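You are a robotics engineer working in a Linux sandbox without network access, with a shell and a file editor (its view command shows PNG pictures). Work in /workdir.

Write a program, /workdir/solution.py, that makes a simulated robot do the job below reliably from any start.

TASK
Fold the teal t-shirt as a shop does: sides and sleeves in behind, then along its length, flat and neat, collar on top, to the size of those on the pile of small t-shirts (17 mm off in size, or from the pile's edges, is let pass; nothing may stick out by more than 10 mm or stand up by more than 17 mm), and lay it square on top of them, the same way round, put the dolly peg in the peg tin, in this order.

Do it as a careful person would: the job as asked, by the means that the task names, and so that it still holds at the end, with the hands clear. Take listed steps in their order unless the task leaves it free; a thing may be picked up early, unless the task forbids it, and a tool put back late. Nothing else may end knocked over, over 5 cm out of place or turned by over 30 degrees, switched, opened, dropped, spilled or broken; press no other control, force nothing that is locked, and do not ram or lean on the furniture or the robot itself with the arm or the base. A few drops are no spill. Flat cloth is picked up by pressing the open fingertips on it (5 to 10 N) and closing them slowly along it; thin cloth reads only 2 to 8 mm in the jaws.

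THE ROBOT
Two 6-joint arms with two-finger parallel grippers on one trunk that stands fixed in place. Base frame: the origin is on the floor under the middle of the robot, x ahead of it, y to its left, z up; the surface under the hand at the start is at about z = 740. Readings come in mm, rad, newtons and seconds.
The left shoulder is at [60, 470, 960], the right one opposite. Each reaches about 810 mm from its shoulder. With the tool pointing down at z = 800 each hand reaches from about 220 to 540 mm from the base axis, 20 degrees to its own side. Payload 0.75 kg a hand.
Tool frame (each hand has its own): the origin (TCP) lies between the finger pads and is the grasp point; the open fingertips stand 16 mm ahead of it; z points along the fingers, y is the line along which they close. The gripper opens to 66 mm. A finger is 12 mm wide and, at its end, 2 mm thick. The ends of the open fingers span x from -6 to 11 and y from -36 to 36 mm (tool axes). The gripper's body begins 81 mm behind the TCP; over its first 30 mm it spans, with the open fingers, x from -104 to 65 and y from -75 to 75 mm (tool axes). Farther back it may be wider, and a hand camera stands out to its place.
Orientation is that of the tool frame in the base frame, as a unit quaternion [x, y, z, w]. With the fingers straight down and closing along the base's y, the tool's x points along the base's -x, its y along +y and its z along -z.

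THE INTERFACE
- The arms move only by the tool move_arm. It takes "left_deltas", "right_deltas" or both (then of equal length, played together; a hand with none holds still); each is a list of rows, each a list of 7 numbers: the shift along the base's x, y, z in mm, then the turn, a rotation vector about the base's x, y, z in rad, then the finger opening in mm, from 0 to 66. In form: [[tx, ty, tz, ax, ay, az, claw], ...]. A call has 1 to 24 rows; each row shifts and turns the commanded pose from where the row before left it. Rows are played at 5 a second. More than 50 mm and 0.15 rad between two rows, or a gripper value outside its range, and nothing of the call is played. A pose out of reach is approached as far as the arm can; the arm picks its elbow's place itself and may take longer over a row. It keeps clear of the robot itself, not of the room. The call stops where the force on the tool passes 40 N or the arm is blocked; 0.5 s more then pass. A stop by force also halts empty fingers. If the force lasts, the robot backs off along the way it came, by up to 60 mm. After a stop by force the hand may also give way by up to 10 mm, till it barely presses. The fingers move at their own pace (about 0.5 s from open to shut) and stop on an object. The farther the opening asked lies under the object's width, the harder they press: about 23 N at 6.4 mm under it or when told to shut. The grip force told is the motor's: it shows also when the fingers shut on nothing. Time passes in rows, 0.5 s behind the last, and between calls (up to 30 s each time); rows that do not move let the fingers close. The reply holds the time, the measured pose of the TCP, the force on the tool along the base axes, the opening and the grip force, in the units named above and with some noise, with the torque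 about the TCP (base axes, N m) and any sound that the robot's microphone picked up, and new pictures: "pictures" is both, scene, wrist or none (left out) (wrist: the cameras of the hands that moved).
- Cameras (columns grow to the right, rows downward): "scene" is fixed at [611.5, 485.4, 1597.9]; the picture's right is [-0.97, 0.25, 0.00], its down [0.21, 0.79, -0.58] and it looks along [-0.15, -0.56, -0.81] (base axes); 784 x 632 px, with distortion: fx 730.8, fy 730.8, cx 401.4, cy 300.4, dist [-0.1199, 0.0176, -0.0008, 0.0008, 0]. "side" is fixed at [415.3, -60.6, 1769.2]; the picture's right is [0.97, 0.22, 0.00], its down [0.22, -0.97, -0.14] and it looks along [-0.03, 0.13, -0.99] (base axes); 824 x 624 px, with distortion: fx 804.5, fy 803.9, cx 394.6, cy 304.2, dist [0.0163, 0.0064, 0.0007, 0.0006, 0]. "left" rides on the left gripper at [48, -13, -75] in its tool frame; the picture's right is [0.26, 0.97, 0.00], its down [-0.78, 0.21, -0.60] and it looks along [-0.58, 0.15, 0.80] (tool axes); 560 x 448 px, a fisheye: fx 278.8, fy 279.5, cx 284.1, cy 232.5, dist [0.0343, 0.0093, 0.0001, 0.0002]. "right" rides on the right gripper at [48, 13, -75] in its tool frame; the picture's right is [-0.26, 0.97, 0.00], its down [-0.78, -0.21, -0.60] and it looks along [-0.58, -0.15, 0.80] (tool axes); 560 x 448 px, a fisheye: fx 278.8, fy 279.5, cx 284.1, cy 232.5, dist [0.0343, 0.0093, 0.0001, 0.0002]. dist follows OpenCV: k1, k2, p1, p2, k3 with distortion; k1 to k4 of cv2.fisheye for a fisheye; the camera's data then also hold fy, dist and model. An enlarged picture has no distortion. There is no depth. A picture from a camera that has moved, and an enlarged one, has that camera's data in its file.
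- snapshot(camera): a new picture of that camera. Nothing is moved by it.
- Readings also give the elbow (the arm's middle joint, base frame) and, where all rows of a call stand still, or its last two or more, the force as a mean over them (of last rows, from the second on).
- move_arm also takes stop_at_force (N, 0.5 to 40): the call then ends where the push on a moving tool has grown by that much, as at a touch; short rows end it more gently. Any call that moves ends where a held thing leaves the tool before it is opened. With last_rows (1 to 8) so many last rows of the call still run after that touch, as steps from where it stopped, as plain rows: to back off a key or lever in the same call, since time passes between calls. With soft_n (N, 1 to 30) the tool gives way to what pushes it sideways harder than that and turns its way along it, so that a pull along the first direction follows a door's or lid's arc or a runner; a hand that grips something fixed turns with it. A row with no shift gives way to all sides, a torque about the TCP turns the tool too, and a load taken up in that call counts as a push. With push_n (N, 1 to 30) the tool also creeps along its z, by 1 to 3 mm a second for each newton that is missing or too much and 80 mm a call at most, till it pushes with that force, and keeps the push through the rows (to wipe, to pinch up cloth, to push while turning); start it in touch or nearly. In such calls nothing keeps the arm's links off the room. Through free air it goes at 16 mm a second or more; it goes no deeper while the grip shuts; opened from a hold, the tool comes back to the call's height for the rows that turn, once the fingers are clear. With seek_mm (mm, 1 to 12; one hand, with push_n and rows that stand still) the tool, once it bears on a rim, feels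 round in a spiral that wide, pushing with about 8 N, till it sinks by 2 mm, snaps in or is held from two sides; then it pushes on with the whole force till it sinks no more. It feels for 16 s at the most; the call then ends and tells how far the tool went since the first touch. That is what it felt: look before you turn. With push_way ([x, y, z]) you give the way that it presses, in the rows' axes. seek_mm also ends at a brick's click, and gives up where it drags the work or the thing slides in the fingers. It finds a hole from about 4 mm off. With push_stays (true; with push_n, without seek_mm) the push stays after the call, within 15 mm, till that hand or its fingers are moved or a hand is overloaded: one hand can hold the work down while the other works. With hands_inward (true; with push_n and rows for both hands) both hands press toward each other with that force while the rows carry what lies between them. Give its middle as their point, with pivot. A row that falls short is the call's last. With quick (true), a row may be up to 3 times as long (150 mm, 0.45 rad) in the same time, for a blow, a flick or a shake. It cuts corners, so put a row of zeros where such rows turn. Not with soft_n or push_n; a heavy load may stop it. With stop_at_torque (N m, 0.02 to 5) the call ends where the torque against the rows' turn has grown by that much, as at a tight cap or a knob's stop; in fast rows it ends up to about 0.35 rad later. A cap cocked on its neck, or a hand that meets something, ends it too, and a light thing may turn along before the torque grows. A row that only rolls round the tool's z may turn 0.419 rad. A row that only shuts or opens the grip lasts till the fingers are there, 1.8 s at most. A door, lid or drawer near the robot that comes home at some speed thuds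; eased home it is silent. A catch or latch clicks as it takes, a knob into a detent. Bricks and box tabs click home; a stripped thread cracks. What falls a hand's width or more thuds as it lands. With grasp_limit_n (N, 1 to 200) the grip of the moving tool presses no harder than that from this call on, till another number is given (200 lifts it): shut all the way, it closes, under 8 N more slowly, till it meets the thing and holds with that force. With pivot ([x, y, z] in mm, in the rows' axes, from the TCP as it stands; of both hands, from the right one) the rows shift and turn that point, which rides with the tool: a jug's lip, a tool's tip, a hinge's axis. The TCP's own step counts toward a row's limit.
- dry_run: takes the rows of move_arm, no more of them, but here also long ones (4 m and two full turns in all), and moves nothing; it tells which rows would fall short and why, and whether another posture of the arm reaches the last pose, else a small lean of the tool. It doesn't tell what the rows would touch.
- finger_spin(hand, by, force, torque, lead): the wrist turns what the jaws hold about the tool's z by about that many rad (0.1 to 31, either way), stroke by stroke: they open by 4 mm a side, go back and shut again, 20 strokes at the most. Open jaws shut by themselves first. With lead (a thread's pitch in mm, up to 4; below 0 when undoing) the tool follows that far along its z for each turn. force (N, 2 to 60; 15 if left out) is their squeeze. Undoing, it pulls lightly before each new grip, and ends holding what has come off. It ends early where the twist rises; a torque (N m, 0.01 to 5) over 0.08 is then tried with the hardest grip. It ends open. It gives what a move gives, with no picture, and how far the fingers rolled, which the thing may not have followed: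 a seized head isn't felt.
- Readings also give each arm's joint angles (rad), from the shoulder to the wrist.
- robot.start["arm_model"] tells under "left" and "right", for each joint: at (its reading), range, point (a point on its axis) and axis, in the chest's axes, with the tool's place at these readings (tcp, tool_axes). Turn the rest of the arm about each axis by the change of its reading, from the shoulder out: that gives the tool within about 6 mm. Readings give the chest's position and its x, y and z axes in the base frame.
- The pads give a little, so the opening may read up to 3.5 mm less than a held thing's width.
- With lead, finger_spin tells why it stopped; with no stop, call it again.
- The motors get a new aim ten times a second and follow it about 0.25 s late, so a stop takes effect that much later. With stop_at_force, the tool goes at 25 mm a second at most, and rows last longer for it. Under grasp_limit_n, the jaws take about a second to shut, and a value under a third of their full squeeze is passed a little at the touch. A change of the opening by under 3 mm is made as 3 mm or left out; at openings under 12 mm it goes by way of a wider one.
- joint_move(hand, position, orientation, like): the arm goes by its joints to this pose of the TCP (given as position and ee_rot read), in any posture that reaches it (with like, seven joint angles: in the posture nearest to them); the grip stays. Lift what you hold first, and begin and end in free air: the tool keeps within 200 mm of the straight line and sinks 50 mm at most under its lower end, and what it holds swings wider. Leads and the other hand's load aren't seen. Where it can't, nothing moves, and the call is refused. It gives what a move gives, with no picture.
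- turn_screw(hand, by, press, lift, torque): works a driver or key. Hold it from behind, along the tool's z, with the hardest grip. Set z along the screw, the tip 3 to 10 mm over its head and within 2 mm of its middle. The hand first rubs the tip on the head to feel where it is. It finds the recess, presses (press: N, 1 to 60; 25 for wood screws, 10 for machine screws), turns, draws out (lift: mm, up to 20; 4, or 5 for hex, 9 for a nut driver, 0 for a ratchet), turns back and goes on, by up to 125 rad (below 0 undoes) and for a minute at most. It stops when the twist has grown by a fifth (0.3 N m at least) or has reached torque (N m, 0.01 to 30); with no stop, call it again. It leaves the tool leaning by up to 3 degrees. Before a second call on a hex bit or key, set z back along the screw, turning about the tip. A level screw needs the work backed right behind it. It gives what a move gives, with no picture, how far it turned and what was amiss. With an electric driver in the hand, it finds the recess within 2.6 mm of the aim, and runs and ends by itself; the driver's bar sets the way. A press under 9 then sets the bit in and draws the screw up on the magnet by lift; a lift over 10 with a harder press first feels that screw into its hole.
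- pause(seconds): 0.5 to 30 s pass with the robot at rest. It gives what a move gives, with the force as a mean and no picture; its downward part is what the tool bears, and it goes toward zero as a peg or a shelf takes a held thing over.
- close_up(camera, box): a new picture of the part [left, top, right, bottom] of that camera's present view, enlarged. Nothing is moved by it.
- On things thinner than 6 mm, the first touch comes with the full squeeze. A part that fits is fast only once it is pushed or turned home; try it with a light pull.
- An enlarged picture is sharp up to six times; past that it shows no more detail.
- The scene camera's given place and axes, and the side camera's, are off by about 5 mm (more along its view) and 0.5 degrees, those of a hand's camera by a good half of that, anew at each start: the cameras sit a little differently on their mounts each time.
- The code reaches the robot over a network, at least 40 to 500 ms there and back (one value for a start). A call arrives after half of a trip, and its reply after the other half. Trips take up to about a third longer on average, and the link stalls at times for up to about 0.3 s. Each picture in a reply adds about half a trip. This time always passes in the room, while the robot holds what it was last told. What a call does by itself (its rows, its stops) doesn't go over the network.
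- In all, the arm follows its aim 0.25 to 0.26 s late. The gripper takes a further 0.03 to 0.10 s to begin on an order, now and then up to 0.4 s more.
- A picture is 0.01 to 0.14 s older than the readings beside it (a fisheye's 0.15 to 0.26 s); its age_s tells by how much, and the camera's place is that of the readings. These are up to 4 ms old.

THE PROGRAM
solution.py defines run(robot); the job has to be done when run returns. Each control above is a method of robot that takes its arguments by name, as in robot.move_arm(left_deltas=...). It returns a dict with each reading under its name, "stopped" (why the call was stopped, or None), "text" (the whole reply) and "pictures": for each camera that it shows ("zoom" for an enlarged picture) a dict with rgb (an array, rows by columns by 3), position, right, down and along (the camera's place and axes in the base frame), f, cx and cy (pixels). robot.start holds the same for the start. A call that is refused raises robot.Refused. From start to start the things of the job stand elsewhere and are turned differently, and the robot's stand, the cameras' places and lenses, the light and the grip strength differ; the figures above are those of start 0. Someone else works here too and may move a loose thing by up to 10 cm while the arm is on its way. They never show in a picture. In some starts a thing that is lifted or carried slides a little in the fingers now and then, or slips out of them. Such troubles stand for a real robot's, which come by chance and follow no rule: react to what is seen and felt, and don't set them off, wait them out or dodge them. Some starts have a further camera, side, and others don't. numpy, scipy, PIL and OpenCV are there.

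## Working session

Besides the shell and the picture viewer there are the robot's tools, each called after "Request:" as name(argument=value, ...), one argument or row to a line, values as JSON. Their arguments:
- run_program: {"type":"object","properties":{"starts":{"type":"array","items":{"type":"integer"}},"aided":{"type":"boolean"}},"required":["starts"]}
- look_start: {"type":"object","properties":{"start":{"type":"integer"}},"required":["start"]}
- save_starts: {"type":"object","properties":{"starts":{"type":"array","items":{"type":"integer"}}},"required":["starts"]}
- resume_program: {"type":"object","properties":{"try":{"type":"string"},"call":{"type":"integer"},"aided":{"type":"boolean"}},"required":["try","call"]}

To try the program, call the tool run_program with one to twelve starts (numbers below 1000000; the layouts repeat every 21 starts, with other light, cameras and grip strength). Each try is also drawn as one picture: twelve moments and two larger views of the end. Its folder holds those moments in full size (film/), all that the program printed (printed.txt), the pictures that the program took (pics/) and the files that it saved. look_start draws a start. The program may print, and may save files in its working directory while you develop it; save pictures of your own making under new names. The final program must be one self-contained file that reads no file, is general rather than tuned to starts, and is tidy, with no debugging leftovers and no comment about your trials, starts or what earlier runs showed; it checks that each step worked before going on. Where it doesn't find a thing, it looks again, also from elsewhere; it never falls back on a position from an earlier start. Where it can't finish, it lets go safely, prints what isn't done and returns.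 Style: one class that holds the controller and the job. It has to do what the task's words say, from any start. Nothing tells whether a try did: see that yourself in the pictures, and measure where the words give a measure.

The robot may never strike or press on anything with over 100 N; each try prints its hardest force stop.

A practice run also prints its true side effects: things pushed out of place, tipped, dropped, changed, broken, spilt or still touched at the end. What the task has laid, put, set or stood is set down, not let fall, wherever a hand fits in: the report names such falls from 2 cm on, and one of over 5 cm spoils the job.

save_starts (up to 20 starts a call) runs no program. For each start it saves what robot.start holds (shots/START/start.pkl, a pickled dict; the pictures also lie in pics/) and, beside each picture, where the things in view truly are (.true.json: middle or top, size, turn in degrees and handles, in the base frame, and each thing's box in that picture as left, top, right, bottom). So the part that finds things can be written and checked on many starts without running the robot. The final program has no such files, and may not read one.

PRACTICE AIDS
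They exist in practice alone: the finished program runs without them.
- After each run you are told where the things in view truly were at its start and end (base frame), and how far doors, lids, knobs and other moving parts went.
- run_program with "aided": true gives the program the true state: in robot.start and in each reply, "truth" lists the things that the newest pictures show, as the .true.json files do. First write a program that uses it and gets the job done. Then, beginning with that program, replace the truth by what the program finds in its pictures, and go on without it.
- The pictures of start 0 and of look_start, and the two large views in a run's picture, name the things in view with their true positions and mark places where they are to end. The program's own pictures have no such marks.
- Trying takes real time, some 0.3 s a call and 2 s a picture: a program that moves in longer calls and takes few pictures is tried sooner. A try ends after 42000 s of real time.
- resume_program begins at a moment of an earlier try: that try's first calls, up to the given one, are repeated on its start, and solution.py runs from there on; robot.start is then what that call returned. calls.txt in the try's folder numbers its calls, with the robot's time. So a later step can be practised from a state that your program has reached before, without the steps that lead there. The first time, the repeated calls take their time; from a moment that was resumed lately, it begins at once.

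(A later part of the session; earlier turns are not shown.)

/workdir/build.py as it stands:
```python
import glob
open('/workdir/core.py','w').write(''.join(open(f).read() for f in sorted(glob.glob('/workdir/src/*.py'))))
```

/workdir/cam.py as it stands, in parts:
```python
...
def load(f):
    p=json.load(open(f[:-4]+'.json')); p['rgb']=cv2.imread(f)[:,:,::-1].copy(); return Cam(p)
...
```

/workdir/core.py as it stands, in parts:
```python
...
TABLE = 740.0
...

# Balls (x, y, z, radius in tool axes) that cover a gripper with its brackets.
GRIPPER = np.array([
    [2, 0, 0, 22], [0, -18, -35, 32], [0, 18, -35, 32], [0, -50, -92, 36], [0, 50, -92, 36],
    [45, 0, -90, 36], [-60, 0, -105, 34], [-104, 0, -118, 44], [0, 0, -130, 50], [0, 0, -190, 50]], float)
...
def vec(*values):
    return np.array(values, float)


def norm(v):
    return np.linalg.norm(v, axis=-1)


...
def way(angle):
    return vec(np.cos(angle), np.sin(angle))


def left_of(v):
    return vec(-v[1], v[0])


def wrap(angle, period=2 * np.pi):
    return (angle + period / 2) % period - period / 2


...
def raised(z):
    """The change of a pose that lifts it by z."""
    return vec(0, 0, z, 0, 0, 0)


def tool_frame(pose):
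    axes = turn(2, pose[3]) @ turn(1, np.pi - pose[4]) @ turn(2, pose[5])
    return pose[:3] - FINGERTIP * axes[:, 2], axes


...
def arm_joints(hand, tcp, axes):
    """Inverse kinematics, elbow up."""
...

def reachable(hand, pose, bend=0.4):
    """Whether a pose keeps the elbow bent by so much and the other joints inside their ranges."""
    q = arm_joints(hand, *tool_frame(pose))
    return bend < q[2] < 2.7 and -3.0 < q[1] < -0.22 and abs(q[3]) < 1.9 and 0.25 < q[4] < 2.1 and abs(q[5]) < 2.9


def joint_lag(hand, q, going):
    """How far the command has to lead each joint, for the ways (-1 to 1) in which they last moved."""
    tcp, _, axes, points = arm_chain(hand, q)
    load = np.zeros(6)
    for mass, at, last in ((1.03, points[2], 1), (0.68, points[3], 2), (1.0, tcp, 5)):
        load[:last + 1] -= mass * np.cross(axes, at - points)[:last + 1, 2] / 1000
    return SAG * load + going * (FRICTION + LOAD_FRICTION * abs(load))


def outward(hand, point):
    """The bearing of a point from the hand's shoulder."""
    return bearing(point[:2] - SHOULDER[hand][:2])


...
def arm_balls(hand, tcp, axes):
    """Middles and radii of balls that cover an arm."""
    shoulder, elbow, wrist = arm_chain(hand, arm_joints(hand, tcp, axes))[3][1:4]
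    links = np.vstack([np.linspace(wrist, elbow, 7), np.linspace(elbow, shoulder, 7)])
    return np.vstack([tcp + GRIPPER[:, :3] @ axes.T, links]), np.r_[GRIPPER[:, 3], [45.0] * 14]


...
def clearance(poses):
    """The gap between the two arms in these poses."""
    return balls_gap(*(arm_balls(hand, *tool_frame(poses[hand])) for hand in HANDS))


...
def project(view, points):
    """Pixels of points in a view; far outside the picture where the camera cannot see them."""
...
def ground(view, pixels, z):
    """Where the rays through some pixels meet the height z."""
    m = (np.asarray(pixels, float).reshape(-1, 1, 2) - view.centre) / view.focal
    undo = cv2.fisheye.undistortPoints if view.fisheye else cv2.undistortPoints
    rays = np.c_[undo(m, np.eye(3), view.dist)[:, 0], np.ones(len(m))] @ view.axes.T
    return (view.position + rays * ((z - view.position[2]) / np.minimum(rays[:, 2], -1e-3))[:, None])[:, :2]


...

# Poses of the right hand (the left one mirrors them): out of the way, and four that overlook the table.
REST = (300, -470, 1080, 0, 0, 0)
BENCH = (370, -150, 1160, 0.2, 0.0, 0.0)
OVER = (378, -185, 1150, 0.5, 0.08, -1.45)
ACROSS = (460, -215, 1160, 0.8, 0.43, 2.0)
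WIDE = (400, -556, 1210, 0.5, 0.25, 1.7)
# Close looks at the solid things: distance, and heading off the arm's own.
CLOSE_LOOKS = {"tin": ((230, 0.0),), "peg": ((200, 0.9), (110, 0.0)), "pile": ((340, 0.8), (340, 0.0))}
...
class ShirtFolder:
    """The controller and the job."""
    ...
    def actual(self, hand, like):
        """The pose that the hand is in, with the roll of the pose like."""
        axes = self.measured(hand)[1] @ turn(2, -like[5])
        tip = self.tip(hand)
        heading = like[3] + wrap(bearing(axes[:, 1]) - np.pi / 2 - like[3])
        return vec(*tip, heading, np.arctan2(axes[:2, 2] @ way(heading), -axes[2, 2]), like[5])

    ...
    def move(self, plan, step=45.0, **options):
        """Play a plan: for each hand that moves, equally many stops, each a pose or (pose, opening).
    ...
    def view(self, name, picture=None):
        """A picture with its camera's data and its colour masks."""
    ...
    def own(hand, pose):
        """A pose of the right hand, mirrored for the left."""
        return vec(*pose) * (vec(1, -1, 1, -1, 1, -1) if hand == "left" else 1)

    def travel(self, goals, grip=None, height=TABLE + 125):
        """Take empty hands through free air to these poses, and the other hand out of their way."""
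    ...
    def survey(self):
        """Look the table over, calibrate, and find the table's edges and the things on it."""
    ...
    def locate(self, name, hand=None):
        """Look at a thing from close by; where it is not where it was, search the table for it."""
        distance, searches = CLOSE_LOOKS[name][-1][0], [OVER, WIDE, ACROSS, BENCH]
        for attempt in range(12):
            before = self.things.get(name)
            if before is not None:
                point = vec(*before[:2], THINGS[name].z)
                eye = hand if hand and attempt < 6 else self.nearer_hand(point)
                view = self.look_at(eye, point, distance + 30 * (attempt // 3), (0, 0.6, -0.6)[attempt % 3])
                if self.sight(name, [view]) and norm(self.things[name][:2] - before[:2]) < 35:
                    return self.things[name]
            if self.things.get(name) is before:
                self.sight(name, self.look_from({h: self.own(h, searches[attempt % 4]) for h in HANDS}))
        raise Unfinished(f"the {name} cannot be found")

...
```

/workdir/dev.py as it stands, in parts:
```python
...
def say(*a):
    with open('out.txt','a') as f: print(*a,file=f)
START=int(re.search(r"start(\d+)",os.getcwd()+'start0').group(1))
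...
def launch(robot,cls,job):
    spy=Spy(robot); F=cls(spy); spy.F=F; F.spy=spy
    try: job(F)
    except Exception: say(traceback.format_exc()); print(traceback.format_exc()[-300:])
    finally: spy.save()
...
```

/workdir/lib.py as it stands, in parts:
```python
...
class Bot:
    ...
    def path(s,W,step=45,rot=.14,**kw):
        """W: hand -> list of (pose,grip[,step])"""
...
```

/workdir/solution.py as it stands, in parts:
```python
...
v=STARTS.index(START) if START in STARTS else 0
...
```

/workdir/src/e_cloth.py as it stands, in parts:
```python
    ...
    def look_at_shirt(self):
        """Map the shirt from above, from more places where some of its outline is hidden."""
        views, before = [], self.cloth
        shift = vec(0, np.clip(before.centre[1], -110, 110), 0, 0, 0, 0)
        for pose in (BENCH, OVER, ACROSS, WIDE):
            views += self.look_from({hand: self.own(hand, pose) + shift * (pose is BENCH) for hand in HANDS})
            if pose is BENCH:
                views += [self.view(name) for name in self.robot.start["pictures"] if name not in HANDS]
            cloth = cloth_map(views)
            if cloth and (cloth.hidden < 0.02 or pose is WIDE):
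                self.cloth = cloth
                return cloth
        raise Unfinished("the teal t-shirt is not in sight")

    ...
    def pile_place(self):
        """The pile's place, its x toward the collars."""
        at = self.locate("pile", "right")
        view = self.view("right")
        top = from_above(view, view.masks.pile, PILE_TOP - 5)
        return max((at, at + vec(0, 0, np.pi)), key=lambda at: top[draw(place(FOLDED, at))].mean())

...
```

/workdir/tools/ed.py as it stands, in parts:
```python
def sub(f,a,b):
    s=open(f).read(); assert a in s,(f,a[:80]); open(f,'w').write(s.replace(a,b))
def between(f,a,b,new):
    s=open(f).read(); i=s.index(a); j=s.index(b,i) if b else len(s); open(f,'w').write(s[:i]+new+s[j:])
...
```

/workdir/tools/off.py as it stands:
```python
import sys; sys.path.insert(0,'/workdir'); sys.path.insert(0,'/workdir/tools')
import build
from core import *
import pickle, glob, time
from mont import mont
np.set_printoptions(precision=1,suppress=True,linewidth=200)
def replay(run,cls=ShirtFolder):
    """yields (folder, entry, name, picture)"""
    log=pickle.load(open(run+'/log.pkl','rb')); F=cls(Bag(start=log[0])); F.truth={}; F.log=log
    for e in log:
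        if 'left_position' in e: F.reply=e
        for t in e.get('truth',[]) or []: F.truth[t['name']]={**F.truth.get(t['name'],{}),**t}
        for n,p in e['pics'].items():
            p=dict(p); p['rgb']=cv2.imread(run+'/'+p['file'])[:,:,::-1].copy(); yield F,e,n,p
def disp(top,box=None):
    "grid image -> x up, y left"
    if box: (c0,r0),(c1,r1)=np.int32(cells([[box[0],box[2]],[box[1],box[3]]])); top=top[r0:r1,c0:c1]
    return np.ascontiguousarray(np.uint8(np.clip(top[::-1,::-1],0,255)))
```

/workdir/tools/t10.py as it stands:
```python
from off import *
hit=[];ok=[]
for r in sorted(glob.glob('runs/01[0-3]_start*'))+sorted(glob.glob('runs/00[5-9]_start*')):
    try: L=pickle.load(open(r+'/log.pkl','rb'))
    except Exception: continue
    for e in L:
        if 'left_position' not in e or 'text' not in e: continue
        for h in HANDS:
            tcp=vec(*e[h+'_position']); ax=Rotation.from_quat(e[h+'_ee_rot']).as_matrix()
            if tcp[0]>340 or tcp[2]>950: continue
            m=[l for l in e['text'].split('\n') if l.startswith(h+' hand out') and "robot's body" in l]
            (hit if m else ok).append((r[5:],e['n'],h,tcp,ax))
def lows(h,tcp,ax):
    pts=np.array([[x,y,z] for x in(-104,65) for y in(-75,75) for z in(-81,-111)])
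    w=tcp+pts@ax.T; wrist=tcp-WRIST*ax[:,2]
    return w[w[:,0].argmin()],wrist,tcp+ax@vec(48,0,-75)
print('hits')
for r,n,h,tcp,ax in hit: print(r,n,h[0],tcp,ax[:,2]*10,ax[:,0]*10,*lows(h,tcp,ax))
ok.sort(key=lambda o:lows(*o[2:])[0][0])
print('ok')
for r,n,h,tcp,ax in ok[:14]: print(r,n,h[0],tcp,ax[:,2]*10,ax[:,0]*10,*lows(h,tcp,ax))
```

```bash
cd /workdir; cat >> tools/t10.py <<'E'
print('FIT')
def gap(h,tcp,ax,X,Z):
    m,r=arm_balls(h,tcp,ax); m,r=m[:13],r[:13]
    return (np.hypot(np.maximum(m[:,0]-X,0),np.maximum(m[:,2]-Z,0))-r)
for X in(140,160,175):
  for Z in(830,860,880):
    a=np.array([gap(*o[2:],X,Z).min() for o in hit]); b=np.array([gap(*o[2:],X,Z).min() for o in ok])
    print(X,Z,'hit',np.percentile(a,[0,25,50,75,90,100]),'ok',np.sort(b)[[0,1,2,4,8,16,32]],np.bincount([gap(*o[2:],X,Z).argmin() for o in hit]))
F=None
for F,e,n,p in replay('runs/013_start7'):
    if e['n']==210:
        F.errors=e['errors']; v=F.view(n,p)
        for z in(820,840,860,880): print(z,ground(v,np.array([[292,172],[283,400],[272,625]]),z).round())
        break
E
python tools/t10.py | sed -n '/FIT/,$p'
```

```text
FIT
140 830 hit [ 7.8 20.2 21.  24.9 29.7 45. ] ok [ 5.4 15.8 16.2 18.4 20.7 22.3 33.1] [ 0  1  0  2 19 20  0  0  3]
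140 860 hit [-4.7 13.6 18.2 20.8 26.1 42.3] ok [-1.1  2.3  7.6  9.6 13.8 17.7 24.3] [ 0  0  0  7  5 11  0  0 17  5]
140 880 hit [-22.9  -2.1  12.1  20.2  24.5  42.3] ok [-14.   -8.6  -7.9  -2.6   5.    9.7  21.2] [ 0  0  0  6  4 10  0  0  3 22]
160 830 hit [-9.6  0.8  1.6  5.6 11.8 25.9] ok [-9.2 -3.8 -2.3 -1.1  1.1  3.2 14.5] [ 0  1  0  2  4 36  0  0  2]
160 860 hit [-24.1  -5.3  -1.8   0.8   6.1  22.3] ok [-21.1 -10.3  -9.7  -8.2  -3.8  -0.2   6.3] [ 0  1  0  7  6 12  0  0 17  2]
160 880 hit [-28.6 -10.7  -4.7   0.3   4.5  22.3] ok [-23.6 -21.1 -18.8 -14.7  -9.7  -6.9   3.2] [ 0  0  0  6  4 10  0  0  7 18]
175 830 hit [-24.6 -14.  -13.2  -8.2   0.   12.1] ok [-18.8 -17.3 -16.6 -14.8 -13.7 -10.7   1.5] [ 0  1  0  2  4 38]
175 860 hit [-36.  -19.  -16.8 -14.2  -8.9   7.3] ok [-36.  -24.3 -24.  -22.8 -18.4 -14.5  -5.4] [ 0  1  0  7  6 13  0  0 18]
175 880 hit [-36.  -23.5 -19.5 -14.3  -8.9   7.3] ok [-36.  -29.7 -25.5 -24.  -22.8 -18.8 -11. ] [ 0  0  0  6  4 11  0  0 22  2]
820 [[ 173.  624.]
 [ 196.   32.]
 [ 203. -242.]]
840 [[ 177.  578.]
 [ 199.    8.]
 [ 206. -256.]]
860 [[ 181.  533.]
 [ 202.  -16.]
 [ 209. -269.]]
880 [[ 185.  487.]
 [ 205.  -40.]
 [ 211. -283.]]
```

```bash
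cd /workdir; sed -n 60,205p src/b_vision.py; cat src/b_wshirt.py; cat tools/fake.py tools/t9.py tools/ed.py
```

```text
def outline(mask):
    """The border of a mask as table points, counterclockwise, one for each cell's length."""
    line = max(cv2.findContours(np.uint8(mask), cv2.RETR_EXTERNAL, cv2.CHAIN_APPROX_NONE)[0], key=len)[:, 0]
    line = ndimage.gaussian_filter1d(line[:, ::-1] * CELL + GRID[0, 0], 1.0, axis=0, mode="wrap")
    line = line if cv2.contourArea(np.float32(line), True) > 0 else line[::-1]
    run = np.r_[0, np.cumsum(norm(np.diff(line, axis=0)))]
    return np.stack([np.interp(np.arange(0, run[-1], CELL), run, c) for c in line.T], -1)


def colour_masks(rgb, white):
    """Which pixels show what, by their colour against the table's."""
    light = cv2.GaussianBlur(rgb, (0, 0), 0.7).astype(np.float32) / np.float32(white)
    hue, sat, val = cv2.split(cv2.cvtColor(light, cv2.COLOR_RGB2HSV))
    level = np.percentile(val, 97)
    return Bag(
        teal=(hue > 150) & (hue < 215) & (sat > 0.27) & (val > 0.04 * level),
        tin=((hue < 14) | (hue > 340)) & (sat > 0.42) & (val > 0.1 * level),
        pile=(hue > 14) & (hue < 34) & (sat > 0.45) & (val > 0.25 * level),
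        peg=(hue > 22) & (hue < 52) & (sat > 0.2) & (val > 0.3 * level),
        duck=(hue > 38) & (hue < 75) & (sat > 0.35) & (val > 0.25 * level),
        table=(sat < 0.16) & (val > 0.62 * level),
        dark=(sat < 0.45) & (val < 0.3 * level), val=val / level)


def mirrored(half):
    """A whole outline from its left half."""
    half = np.array(half, float)
    return np.vstack([half, half[::-1] * vec(1, -1)])


def rounded_box(length, width, radius, heights):
    ring = [vec(length / 2 - radius, width / 2 - radius) * np.sign(way(a)) + radius * way(a)
            for a in np.arange(0.01, 6.28, np.pi / 8)]
    return np.array([[*p, TABLE + z] for z in heights for p in ring])


# The solid things: points on their skin (long side along x), and the height of their middle.
PILE_LENGTH, PILE_WIDTH, PILE_TOP = 229.0, 189.0, TABLE + 62
FOLDED = mirrored([(100, 0), (103, 35), (111, 58), (86, 91), (-10, 92), (-101, 90), (-110, 80), (-112, 0)])
THINGS = {
    "tin": Bag(skin=np.vstack([rounded_box(149, 99, 19, (6, 49)), rounded_box(140, 90, 15, (1,))]), z=TABLE + 25),
    "peg": Bag(skin=np.vstack([rounded_box(107, 15, 6, (7,)), rounded_box(100, 8, 3, (1, 14))]), z=TABLE + 7),
    "pile": Bag(skin=np.array([[*p, z] for p in FOLDED for z in (PILE_TOP - 9, PILE_TOP - 3)]), z=PILE_TOP - 6)}
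SPOKES = np.array([way(a) for a in np.arange(6) * np.pi / 6])


def extent(pixels):
    """Middle and half width of a blob along each spoke."""
    along = pixels @ SPOKES.T
    return np.array([along.max(0) + along.min(0), along.max(0) - along.min(0)]) / 2


def sightings(view, name):
    """The blobs of a view that could be the thing, each with its rough place and whether it is wholly seen."""
    thing, found = THINGS[name], []
    count, labels, stats, _ = cv2.connectedComponentsWithStats(np.uint8(getattr(view.masks, name)))
    for label in 1 + np.flatnonzero(stats[1:, cv2.CC_STAT_AREA] > 40):
        blob = np.uint8(labels == label)
        ring = cv2.dilate(blob, np.ones((7, 7))) > blob
        hull = cv2.convexHull(cv2.findNonZero(blob))[:, 0].astype(float)
        spots = ground(view, hull, thing.z)
        if spots[:, 0].min() < 120 or abs(spots).max() > 960 or blob.sum() < 0.45 * cv2.contourArea(np.float32(hull)):
            continue
        centre = vec(*cv2.minAreaRect(np.float32(spots))[0])
        seen = extent(hull) + [[0], [0.5]]
        turns = np.arange(0, 2 * np.pi if name == "pile" else np.pi, 0.05)
        misfit = [abs(extent(project(view, place(thing.skin, vec(*centre, a))))[1] - seen[1]).mean() for a in turns]
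        whole = view.free[ring].all() and view.masks.dark[ring].mean() < 0.3
        if min(misfit) < 1 + (0.13 if whole or name == "peg" else 0.3) * seen[1].mean():
            found.append(Bag(view=view, seen=seen, whole=whole, at=vec(*centre, turns[np.argmin(misfit)])))
    return found


def sighting_error(sighting, name, at):
    model = extent(project(sighting.view, place(THINGS[name].skin, at)))
    return ((model - sighting.seen) * [[0.6], [0.25]]).ravel()


def agreeing(found, within):
    """The biggest group of sightings that tell the same place."""
    groups = [[b for b in found if norm(a.at[:2] - b.at[:2]) < within] for a in found]
    return max(groups, key=lambda g: len({id(s.view) for s in g}), default=[])


def sharpness(view):
    """How well a view shows each cell of the table: better from near and from straight above."""
    ray = np.dstack([GRID, np.full(GRID.shape[:2], TABLE)]) - view.position
    return ray[..., 2] ** 2 / (ray * ray).sum(-1) ** 2


def table_room(views, used):
    """Each cell's distance from the table's edges: long straight steps in brightness around the used cells."""
    inside = GRID[used].mean(0)
    slope, total = 0, 1e-12
    for view in views:
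        m = view.masks
        plain = view.free & (cv2.dilate(np.uint8(m.teal | m.tin | m.duck), np.ones((5, 5))) == 0)
        weight = cv2.erode(np.uint8(from_above(view, plain, TABLE) > 0.99), np.ones((9, 9))) * sharpness(view)
        shade = cv2.GaussianBlur(np.log(from_above(view, m.val, TABLE) + 0.15), (0, 0), 1.5)
        slope = slope + np.dstack(np.gradient(shade)) * weight[..., None]
        total = total + weight
    slope = slope / total[..., None]
    steep = (norm(slope) > 0.006) & (GRID[..., 0] > 200)
    points, slope = GRID[steep] - inside, slope[steep]

    def edge(angle):
        square = -slope @ way(angle) > 0.9 * norm(slope)
        reach = np.int32(np.clip(points[square] @ way(angle) / CELL, 0, 599))
        length = CELL * np.bincount(reach, np.minimum(norm(slope[square]) / 0.015, 1), 600)
        length[:int(((GRID[used] - inside) @ way(angle)).max() / CELL) - 10] = 0
        strong = np.flatnonzero(length > max(260, 0.5 * length.max()))
        return length.max(), (strong[0] + length[strong[0]:strong[0] + 8].argmax()) * CELL if len(strong) else 2000

    skew = max(np.radians(np.arange(-60, 60, 0.7)), key=lambda a: edge(a + np.pi)[0] + edge(a + np.pi / 2)[0])
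    rooms = [edge(skew + a)[1] - (GRID - inside) @ way(skew + a) for a in np.arange(4) * np.pi / 2]
    return np.minimum(np.min(rooms, axis=0), GRID[..., 0] - 200)


def cloth_map(views, z=TABLE + 4):
    """The shirt from above: the cells that every view which sees them shows as cloth."""
    cloth, seen = np.ones(GRID.shape[:2], np.float32), np.zeros(GRID.shape[:2], bool)
    duck = np.zeros(GRID.shape[:2], np.float32)
    for view in views:
        m = view.masks
        teal = m.teal & view.free
        whole = ndimage.binary_fill_holes(teal)
        count, labels = cv2.connectedComponents(np.uint8(m.duck & view.free))
        for label in np.unique(labels[cv2.dilate(np.uint8(teal), np.ones((5, 5))) > 0])[1:]:
            blob = np.uint8(labels == label)
            if teal[cv2.dilate(blob, np.ones((7, 7))) > cv2.dilate(blob, np.ones((3, 3)))].mean() > 0.4:
                whole |= cv2.dilate(blob, np.ones((3, 3))) > 0
        whole = ndimage.binary_fill_holes(whole)
        sees = from_above(view, view.free & (whole | ~m.dark), z) > 0.99
        cloth = np.where(sees, np.minimum(cloth, from_above(view, cv2.GaussianBlur(np.float32(whole), (0, 0), 0.6), z)), cloth)
        duck = np.maximum(duck, from_above(view, m.duck & whole, z))
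        seen |= sees
    mask = largest(cv2.morphologyEx(np.uint8(seen & (cloth > 0.5)), cv2.MORPH_OPEN, np.ones((3, 3))) > 0)
    area = mask.sum() * CELL ** 2
    if area < 6000:
        return None
    mask = ndimage.binary_fill_holes(mask)
    rim = cv2.dilate(np.uint8(mask), np.ones((5, 5))) > mask
    return Bag(mask=mask, area=area, centre=GRID[mask].mean(0), outline=outline(mask), depth=depth_in(mask),
               duck=GRID[mask & (duck > 0.5)], hidden=1 - seen[rim].mean(), views=views)


# The flat shirt in its own frame: the origin in the middle of the hem, x toward the collar.
HALF_WIDTH, LENGTH = 156.0, 428.0
BODY = mirrored([(0, 0), (0, HALF_WIDTH), (245, HALF_WIDTH), (385, 135), (LENGTH, 48), (LENGTH - 9, 0)])
SHIRT = mirrored([(0, 0), (0, HALF_WIDTH), (245, HALF_WIDTH), (226, 182), (298, 234), (385, 135), (LENGTH, 48),
                  (LENGTH - 9, 0)])


def along_border(polygon, step):
    ends = zip(polygon, np.roll(polygon, -1, axis=0))
    return np.vstack([np.linspace(a, b, int(norm(b - a) / step), endpoint=False) for a, b in ends])


def corners(cloth, radius=28):
    """The outline's convex corners, each with the way it points and how sharp it is (0 straight, 0.5 square)."""
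    disc = np.array([r * way(a) for r in np.linspace(0.3, 1, 4) * radius for a in np.arange(24) * np.pi / 12])
    covered = sample(cloth.mask, cloth.outline[:, None] + disc)
    sharp = 1 - 2 * covered.mean(1)
    peaks = np.flatnonzero((sharp == ndimage.maximum_filter1d(sharp, 21, mode="wrap")) & (sharp > 0.12))
    return [Bag(point=cloth.outline[i], out=-unit(covered[i] @ disc), sharp=sharp[i]) for i in peaks]


def shirt_fit(cloth):
    """Places (x, y, turn) of the flat shirt that best explain the cloth's outline, best first, each with its score."""
    border = np.unique(np.vstack([along_border(BODY, 6), along_border(SHIRT, 6)]).round(), axis=0)
    inner = GRID[::4, ::4][cloth.mask[::4, ::4]]
    shift = vec(300, 0, 0)
    beyond = np.clip(-depth_in(draw(place(SHIRT, shift))) / 25 - 0.2, 0, 1)

    def score(at, slack):
        matched = np.exp(-(sample(cloth.depth, place(border, at)) / slack) ** 2).sum() * 6
        return matched - 1.6 * sample(beyond, place(unplace(inner, at), shift)).sum()

    span = np.arange(-75, 76) * 8.0
    window = cloth.centre + np.stack(np.meshgrid(span, span, indexing="ij"), -1)
    depth = sample(cloth.depth, window)
    ridge, solid, starts = np.float32(np.exp(-(depth / 14) ** 2)), np.float32(depth > 0), []
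    patch = window[33:-33, 33:-33] - cloth.centre
    for angle in np.arange(72) * np.pi / 36:
        at = vec(*(-215 * way(angle)), angle)
        edge = np.zeros(patch.shape[:2], np.float32)
        np.add.at(edge, tuple(np.int32((place(border, at) / 8).round() + 42).T), 6)
        within = np.float32(1 - sample(beyond, place(unplace(patch, at), shift)))
        votes = cv2.matchTemplate(ridge, edge, cv2.TM_CCORR) + 1.6 * cv2.matchTemplate(solid, within, cv2.TM_CCORR)
        cell = np.unravel_index(votes.argmax(), votes.shape)
        starts.append((votes.max(), at + vec(*(cloth.centre + (vec(*cell) - 33) * 8), 0)))
    votes = np.array([start[0] for start in starts])
    fits = []
    for i in sorted(np.flatnonzero(votes == ndimage.maximum_filter1d(votes, 5, mode="wrap")), key=lambda i: -votes[i])[:5]:
        first = starts[i][1]
        best = minimize(lambda at: -score(at, 8), first, method="Nelder-Mead", options=dict(
            initial_simplex=first + np.vstack([np.zeros(3), np.diag([8, 8, 0.04])]), xatol=0.3, fatol=0.5, maxiter=80))
        fits.append(Bag(at=best.x, score=-best.fun))
    return sorted(fits, key=lambda fit: -fit.score)


"""dry test of a job against a fake robot that follows its commands and replays pictures"""
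from off import *
import dev,os
class Fake:
    class Refused(Exception): pass
    def __init__(s,start): 
        s.start=start; s.state={k:v for k,v in start.items() if k!='pictures'}; s.t=0
        s.cmd={h:[vec(*start[h+'_position']),Rotation.from_quat(start[h+'_ee_rot']).as_matrix()] for h in HANDS}
    def move_arm(s,**kw):
        for h in HANDS:
            R=kw.get(h+'_deltas')
            if R is None: continue
            assert 1<=len(R)<=24
            for r in R:
                assert norm(r[:3])<=50 and norm(r[3:6])<=.15 and 0<=r[6]<=66,r
                s.cmd[h]=[s.cmd[h][0]+r[:3],Rotation.from_rotvec(r[3:6]).as_matrix()@s.cmd[h][1]]
            q=arm_joints(h,*s.cmd[h]); p,A=arm_chain(h,q-joint_lag(h,q,np.zeros(6)))[:2]
            s.state.update({h+'_position':list(p),h+'_ee_rot':list(Rotation.from_matrix(A).as_quat()),h+'_finger_gap':max(R[-1][6],3),h+'_wrist_force':[0,0,12]}); n=len(R)
        s.t+=n*.2+.5; s.state.update(time_s=round(s.t,1),stopped=None,text='')
        return dict(s.state)
    def snapshot(s,camera): return {'pictures':{camera:s.start['pictures'][camera]}}
from fake import *
import solution
S_=pickle.load(open('view/states.pkl','rb')); byname={c.name:c for c in S_}
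os.makedirs('/tmp/fk',exist_ok=True); st=pickle.load(open('shots/0/start.pkl','rb')); os.chdir('/tmp/fk'); open('out.txt','w')
def job(F):
    F.bench=vec(290,0,0); F.edge_shift=lambda v,p:vec(0,0)
    for n in (S_[0].name,'008:33:16'):
        F.cloth=c=byname[n]; t=time.time(); dev.say(n,c.area,F.spread_once(c),time.time()-t); F.travel({h:F.own(h,BENCH) for h in HANDS})
    F.cloth=c=byname['008:33:24']; at=F.frame(c,shirt_fit(c)[0].at); dev.say(at)
    for f in(lambda:F.pull_sleeves(c,at),lambda:F.fold_side(c,at,'left',0),lambda:F.fold_side(c,at,'right',1)):
        t=time.time(); dev.say(f(),time.time()-t); F.travel({h:F.own(h,BENCH) for h in HANDS})
    m=draw(place(mirrored([(0,0),(0,93),(380,93),(410,40),(410,0)]),at)); F.cloth=c=Bag(mask=m,outline=outline(m))
    t=time.time(); dev.say(F.fold_hem(c,at),time.time()-t)
    m=draw(place(mirrored([(180,0),(180,93),(380,93),(410,40),(410,0)]),at)); F.cloth=c=Bag(mask=m,outline=outline(m))
    t=time.time(); dev.say(F.put_on_pile(c,at,vec(530,-600,.3)),time.time()-t); F.put_down()
dev.launch(Fake(st),solution.X,job)
def sub(f,a,b):
    s=open(f).read(); assert a in s,(f,a[:80]); open(f,'w').write(s.replace(a,b))
def between(f,a,b,new):
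    s=open(f).read(); i=s.index(a); j=s.index(b,i) if b else len(s); open(f,'w').write(s[:i]+new+s[j:])
G='/workdir/src/a_geometry.py'; V='/workdir/src/b_vision.py'; S='/workdir/src/b_wshirt.py'; C='/workdir/src/c_control.py'; D='/workdir/src/d_things.py'; E='/workdir/src/e_cloth.py'; F='/workdir/src/f_fold.py'
```

```bash
cd /workdir; python - <<'E'
import sys; sys.path.insert(0,'tools')
from ed import *
between(G,'def reachable(','def joint_lag','''def reachable(hand, pose, bend=0.4):
    """Whether a pose keeps the elbow bent by so much, the joints in their ranges and the gripper off the trunk."""
    tcp, axes = tool_frame(pose)
    q = arm_joints(hand, tcp, axes)
    if not (bend < q[2] < 2.7 and -3.0 < q[1] < -0.3 and abs(q[3]) < 1.9 and 0.25 < q[4] < 2.05 and abs(q[5]) < 2.9):
        return False
    beyond = np.maximum(tcp + GRIPPER[:, :3] @ axes.T - TRUNK, 0)
    return (np.hypot(beyond[:, 0], beyond[:, 2]) - GRIPPER[:, 3]).min() > 15


''')
sub(G,'# Balls (x, y, z, radius','# The front top edge of the trunk, which is wider than the table.\nTRUNK = np.array([160.0, 0, 840])\n# Balls (x, y, z, radius')
E
cat > tools/t11.py <<'E'
from off import *
st=pickle.load(open('shots/0/start.pkl','rb')); F=ShirtFolder(Bag(start=st)); v=F.view('right',st['pictures']['right'])
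P=np.stack(np.meshgrid(np.arange(230,731,20.),np.arange(-280,281,20.),[TABLE],indexing='ij'),-1).reshape(-1,3)
def cover(pose):
    tcp,ax=tool_frame(vec(*pose)); v.position=tcp+ax@v.given[0]; v.axes=ax@v.given[1]
    uv=project(v,P).round().astype(int); ok=(uv[:,0]>=0)&(uv[:,0]<560)&(uv[:,1]>=0)&(uv[:,1]<448)
    f=np.zeros(len(P)); f[ok]=free[uv[ok,1],uv[ok,0]]
    ray=P-v.position; w=(f*(ray[:,2]/norm(ray))**2).reshape(26,29)
    return np.maximum(w,w[:,::-1])
free=cv2.erode(np.uint8(v.free),np.ones((15,15)))
def okp(p,b=.62): 
    p=vec(*p); return reachable('right',p,b) and clearance({'right':p,'left':F.own('left',p)})>25
for n in'BENCH OVER ACROSS WIDE REST'.split():
    p=globals()[n]; w=cover(p); print(n,arm_joints('right',*tool_frame(vec(*p))).round(2).tolist(),okp(p),(w>0).mean().round(2),w.mean().round(2))
rng=np.random.default_rng(0)
def best(base):
    res=[]
    for k in range(9000):
        p=vec(rng.uniform(250,600),rng.uniform(-350,-90),rng.uniform(1000,1260),rng.uniform(-.5,2.2),rng.uniform(0,.7),rng.uniform(-2.5,2.5))
        if okp(p): w=np.maximum(base,cover(p)); res.append((w.mean()+(w>0).mean(),p))
    s,p=max(res,key=lambda r:r[0])
    for k in range(1500):
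        q=p+rng.normal(size=6)*[15,15,15,.08,.03,.08]
        if q[4]>0 and okp(q):
            w=np.maximum(base,cover(q)); t=w.mean()+(w>0).mean()
            if t>s: s,p=t,q
    w=np.maximum(base,cover(p)); print(p.round(2).tolist(),arm_joints('right',*tool_frame(p)).round(2).tolist(),(w>0).mean().round(3),w.mean().round(3)); return w
w=best(0); print('\n'.join(''.join('#' if c else '.' for c in r) for r in (w>0)[::-1])); w=best(w)
E
python tools/t11.py
```

```text
BENCH [0.8, -0.76, 0.01, -0.0, 2.32, 0.6] False 0.96 0.81
OVER [0.74, -1.09, 0.63, -0.02, 1.96, -1.22] True 0.98 0.83
ACROSS [0.51, -1.21, 0.83, 0.12, 1.53, 1.73] True 1.0 0.89
WIDE [-0.36, -1.38, 0.82, 0.2, 1.96, 0.93] True 0.0 0.0
REST [0.0, -1.76, 1.64, 0.0, 1.69, 0.0] True 0.45 0.28
[471.07, -230.84, 1227.11, 0.33, 0.58, 1.89] [0.59, -1.21, 0.64, -0.14, 1.58, 2.1] 1.0 0.91
#############################
#############################
#############################
#############################
#############################
#############################
#############################
#############################
#############################
#############################
#############################
#############################
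#############################
#############################
#############################
#############################
#############################
#############################
#############################
#############################
#############################
#############################
#############################
#############################
#############################
#############################
[643.17, -231.65, 1140.22, 0.03, 0.87, 1.78] [0.51, -0.9, 0.63, -0.42, 1.07, 2.32] 1.0 0.94
```

```bash
cd /workdir; python - <<'E'
import sys; sys.path.insert(0,'tools')
from ed import *
between(C,'# Poses of the right hand','# Close looks','''# Poses of the right hand (the left one mirrors them): out of the way, and three that overlook the table.
REST = (300, -470, 1080, 0, 0, 0)
ACROSS = (460, -215, 1160, 0.8, 0.43, 2.0)
OVER = (378, -185, 1140, 0.5, 0.1, -1.45)
WIDE = (400, -556, 1210, 0.5, 0.25, 1.7)
''')
sub(D,'[OVER, WIDE, ACROSS, BENCH]','[OVER, WIDE, ACROSS]'); sub(D,'searches[attempt % 4]','searches[attempt % 3]')
E
cat > solution.py <<'E'
import sys; sys.path.insert(0,'/workdir')
from dev import *
STARTS=[9,10,11,12,13,14,15,16,17,18,19,20]
v=STARTS.index(START) if START in STARTS else 0
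def slabs(F):
    return [(t['centre'][:2],t['yaw']+90) for n in('orange','grey','yellow') for t in [F.spy.truth.get(f'folded {n} t-shirt')] if t]
def push(F,side,bend,length,axle,offset=0,opening=66):
    at=F.pile_place(); d=at[2]+side*np.pi/2; a=(112,93)[side%2]
    def pose(t,back=0):
        P=at[:2]+axle*way(d)+length*t*np.sinc(bend*t/2/np.pi)*way(d+bend*t/2); h=d+bend*t
        return vec(*(P-(axle+a+back)*way(h)+offset*left_of(way(h))),F.arms['right'].floor+4,h,.35,0)
    ps=[pose(0,28)]+[pose(t) for t in np.linspace(0,1,13)]
    o=outward('right',ps[6]); k=wrap(ps[6][3]-o)+o-ps[6][3]
    for p in ps: p[3]+=k
    say('PUSH',side,bend,length,axle,offset,opening,'at',at,np.degrees(at[2]),slabs(F),[int(reachable('right',p)) for p in ps])
    if not all(reachable('right',p) for p in ps): return
    F.travel({'right':ps[0]+raised(30)},opening); F.move({'right':[ps[0],ps[1]]},step=15)
    for i in range(2,14,3):
        F.move({'right':ps[i:i+3]},step=20,pictures='wrist'); p=F.actual('right',ps[i+2])
        say('   hand',p[:2],round(np.degrees(p[3])),'F',F.reply['right_wrist_force'],slabs(F))
    p=pose(1,20); p[3]+=k; F.move({'right':[p,p+raised(90)]})
def job(F):
    F.survey(); say('things',F.things); c=Bag(**vars(F.cloth)); c.views=None
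    pickle.dump(Bag(room=F.room,things=F.things,cloth=c,errors=F.errors),open('survey.pkl','wb'))
    push(F,0,0,60,0,(50,75)[v%2],0)
    push(F,2,-.5,(70,110,150)[v%3],(60,120)[v//6])
    push(F,0,.9,(120,180,260)[v%3],(60,120,180,20)[v//3])
    push(F,1,-.6,(80,120,170)[v%3],(60,120)[v//6])
    at=F.pile_place(); say('END',at,np.degrees(at[2]),slabs(F))
def run(robot): launch(robot,ShirtFolder,job)
E
sed -i 's/for pose in (BENCH, OVER, ACROSS, WIDE):/for pose in (ACROSS, OVER, WIDE):/' src/e_cloth.py; python build.py; python -c "import solution"
```

```text
(no output)
```

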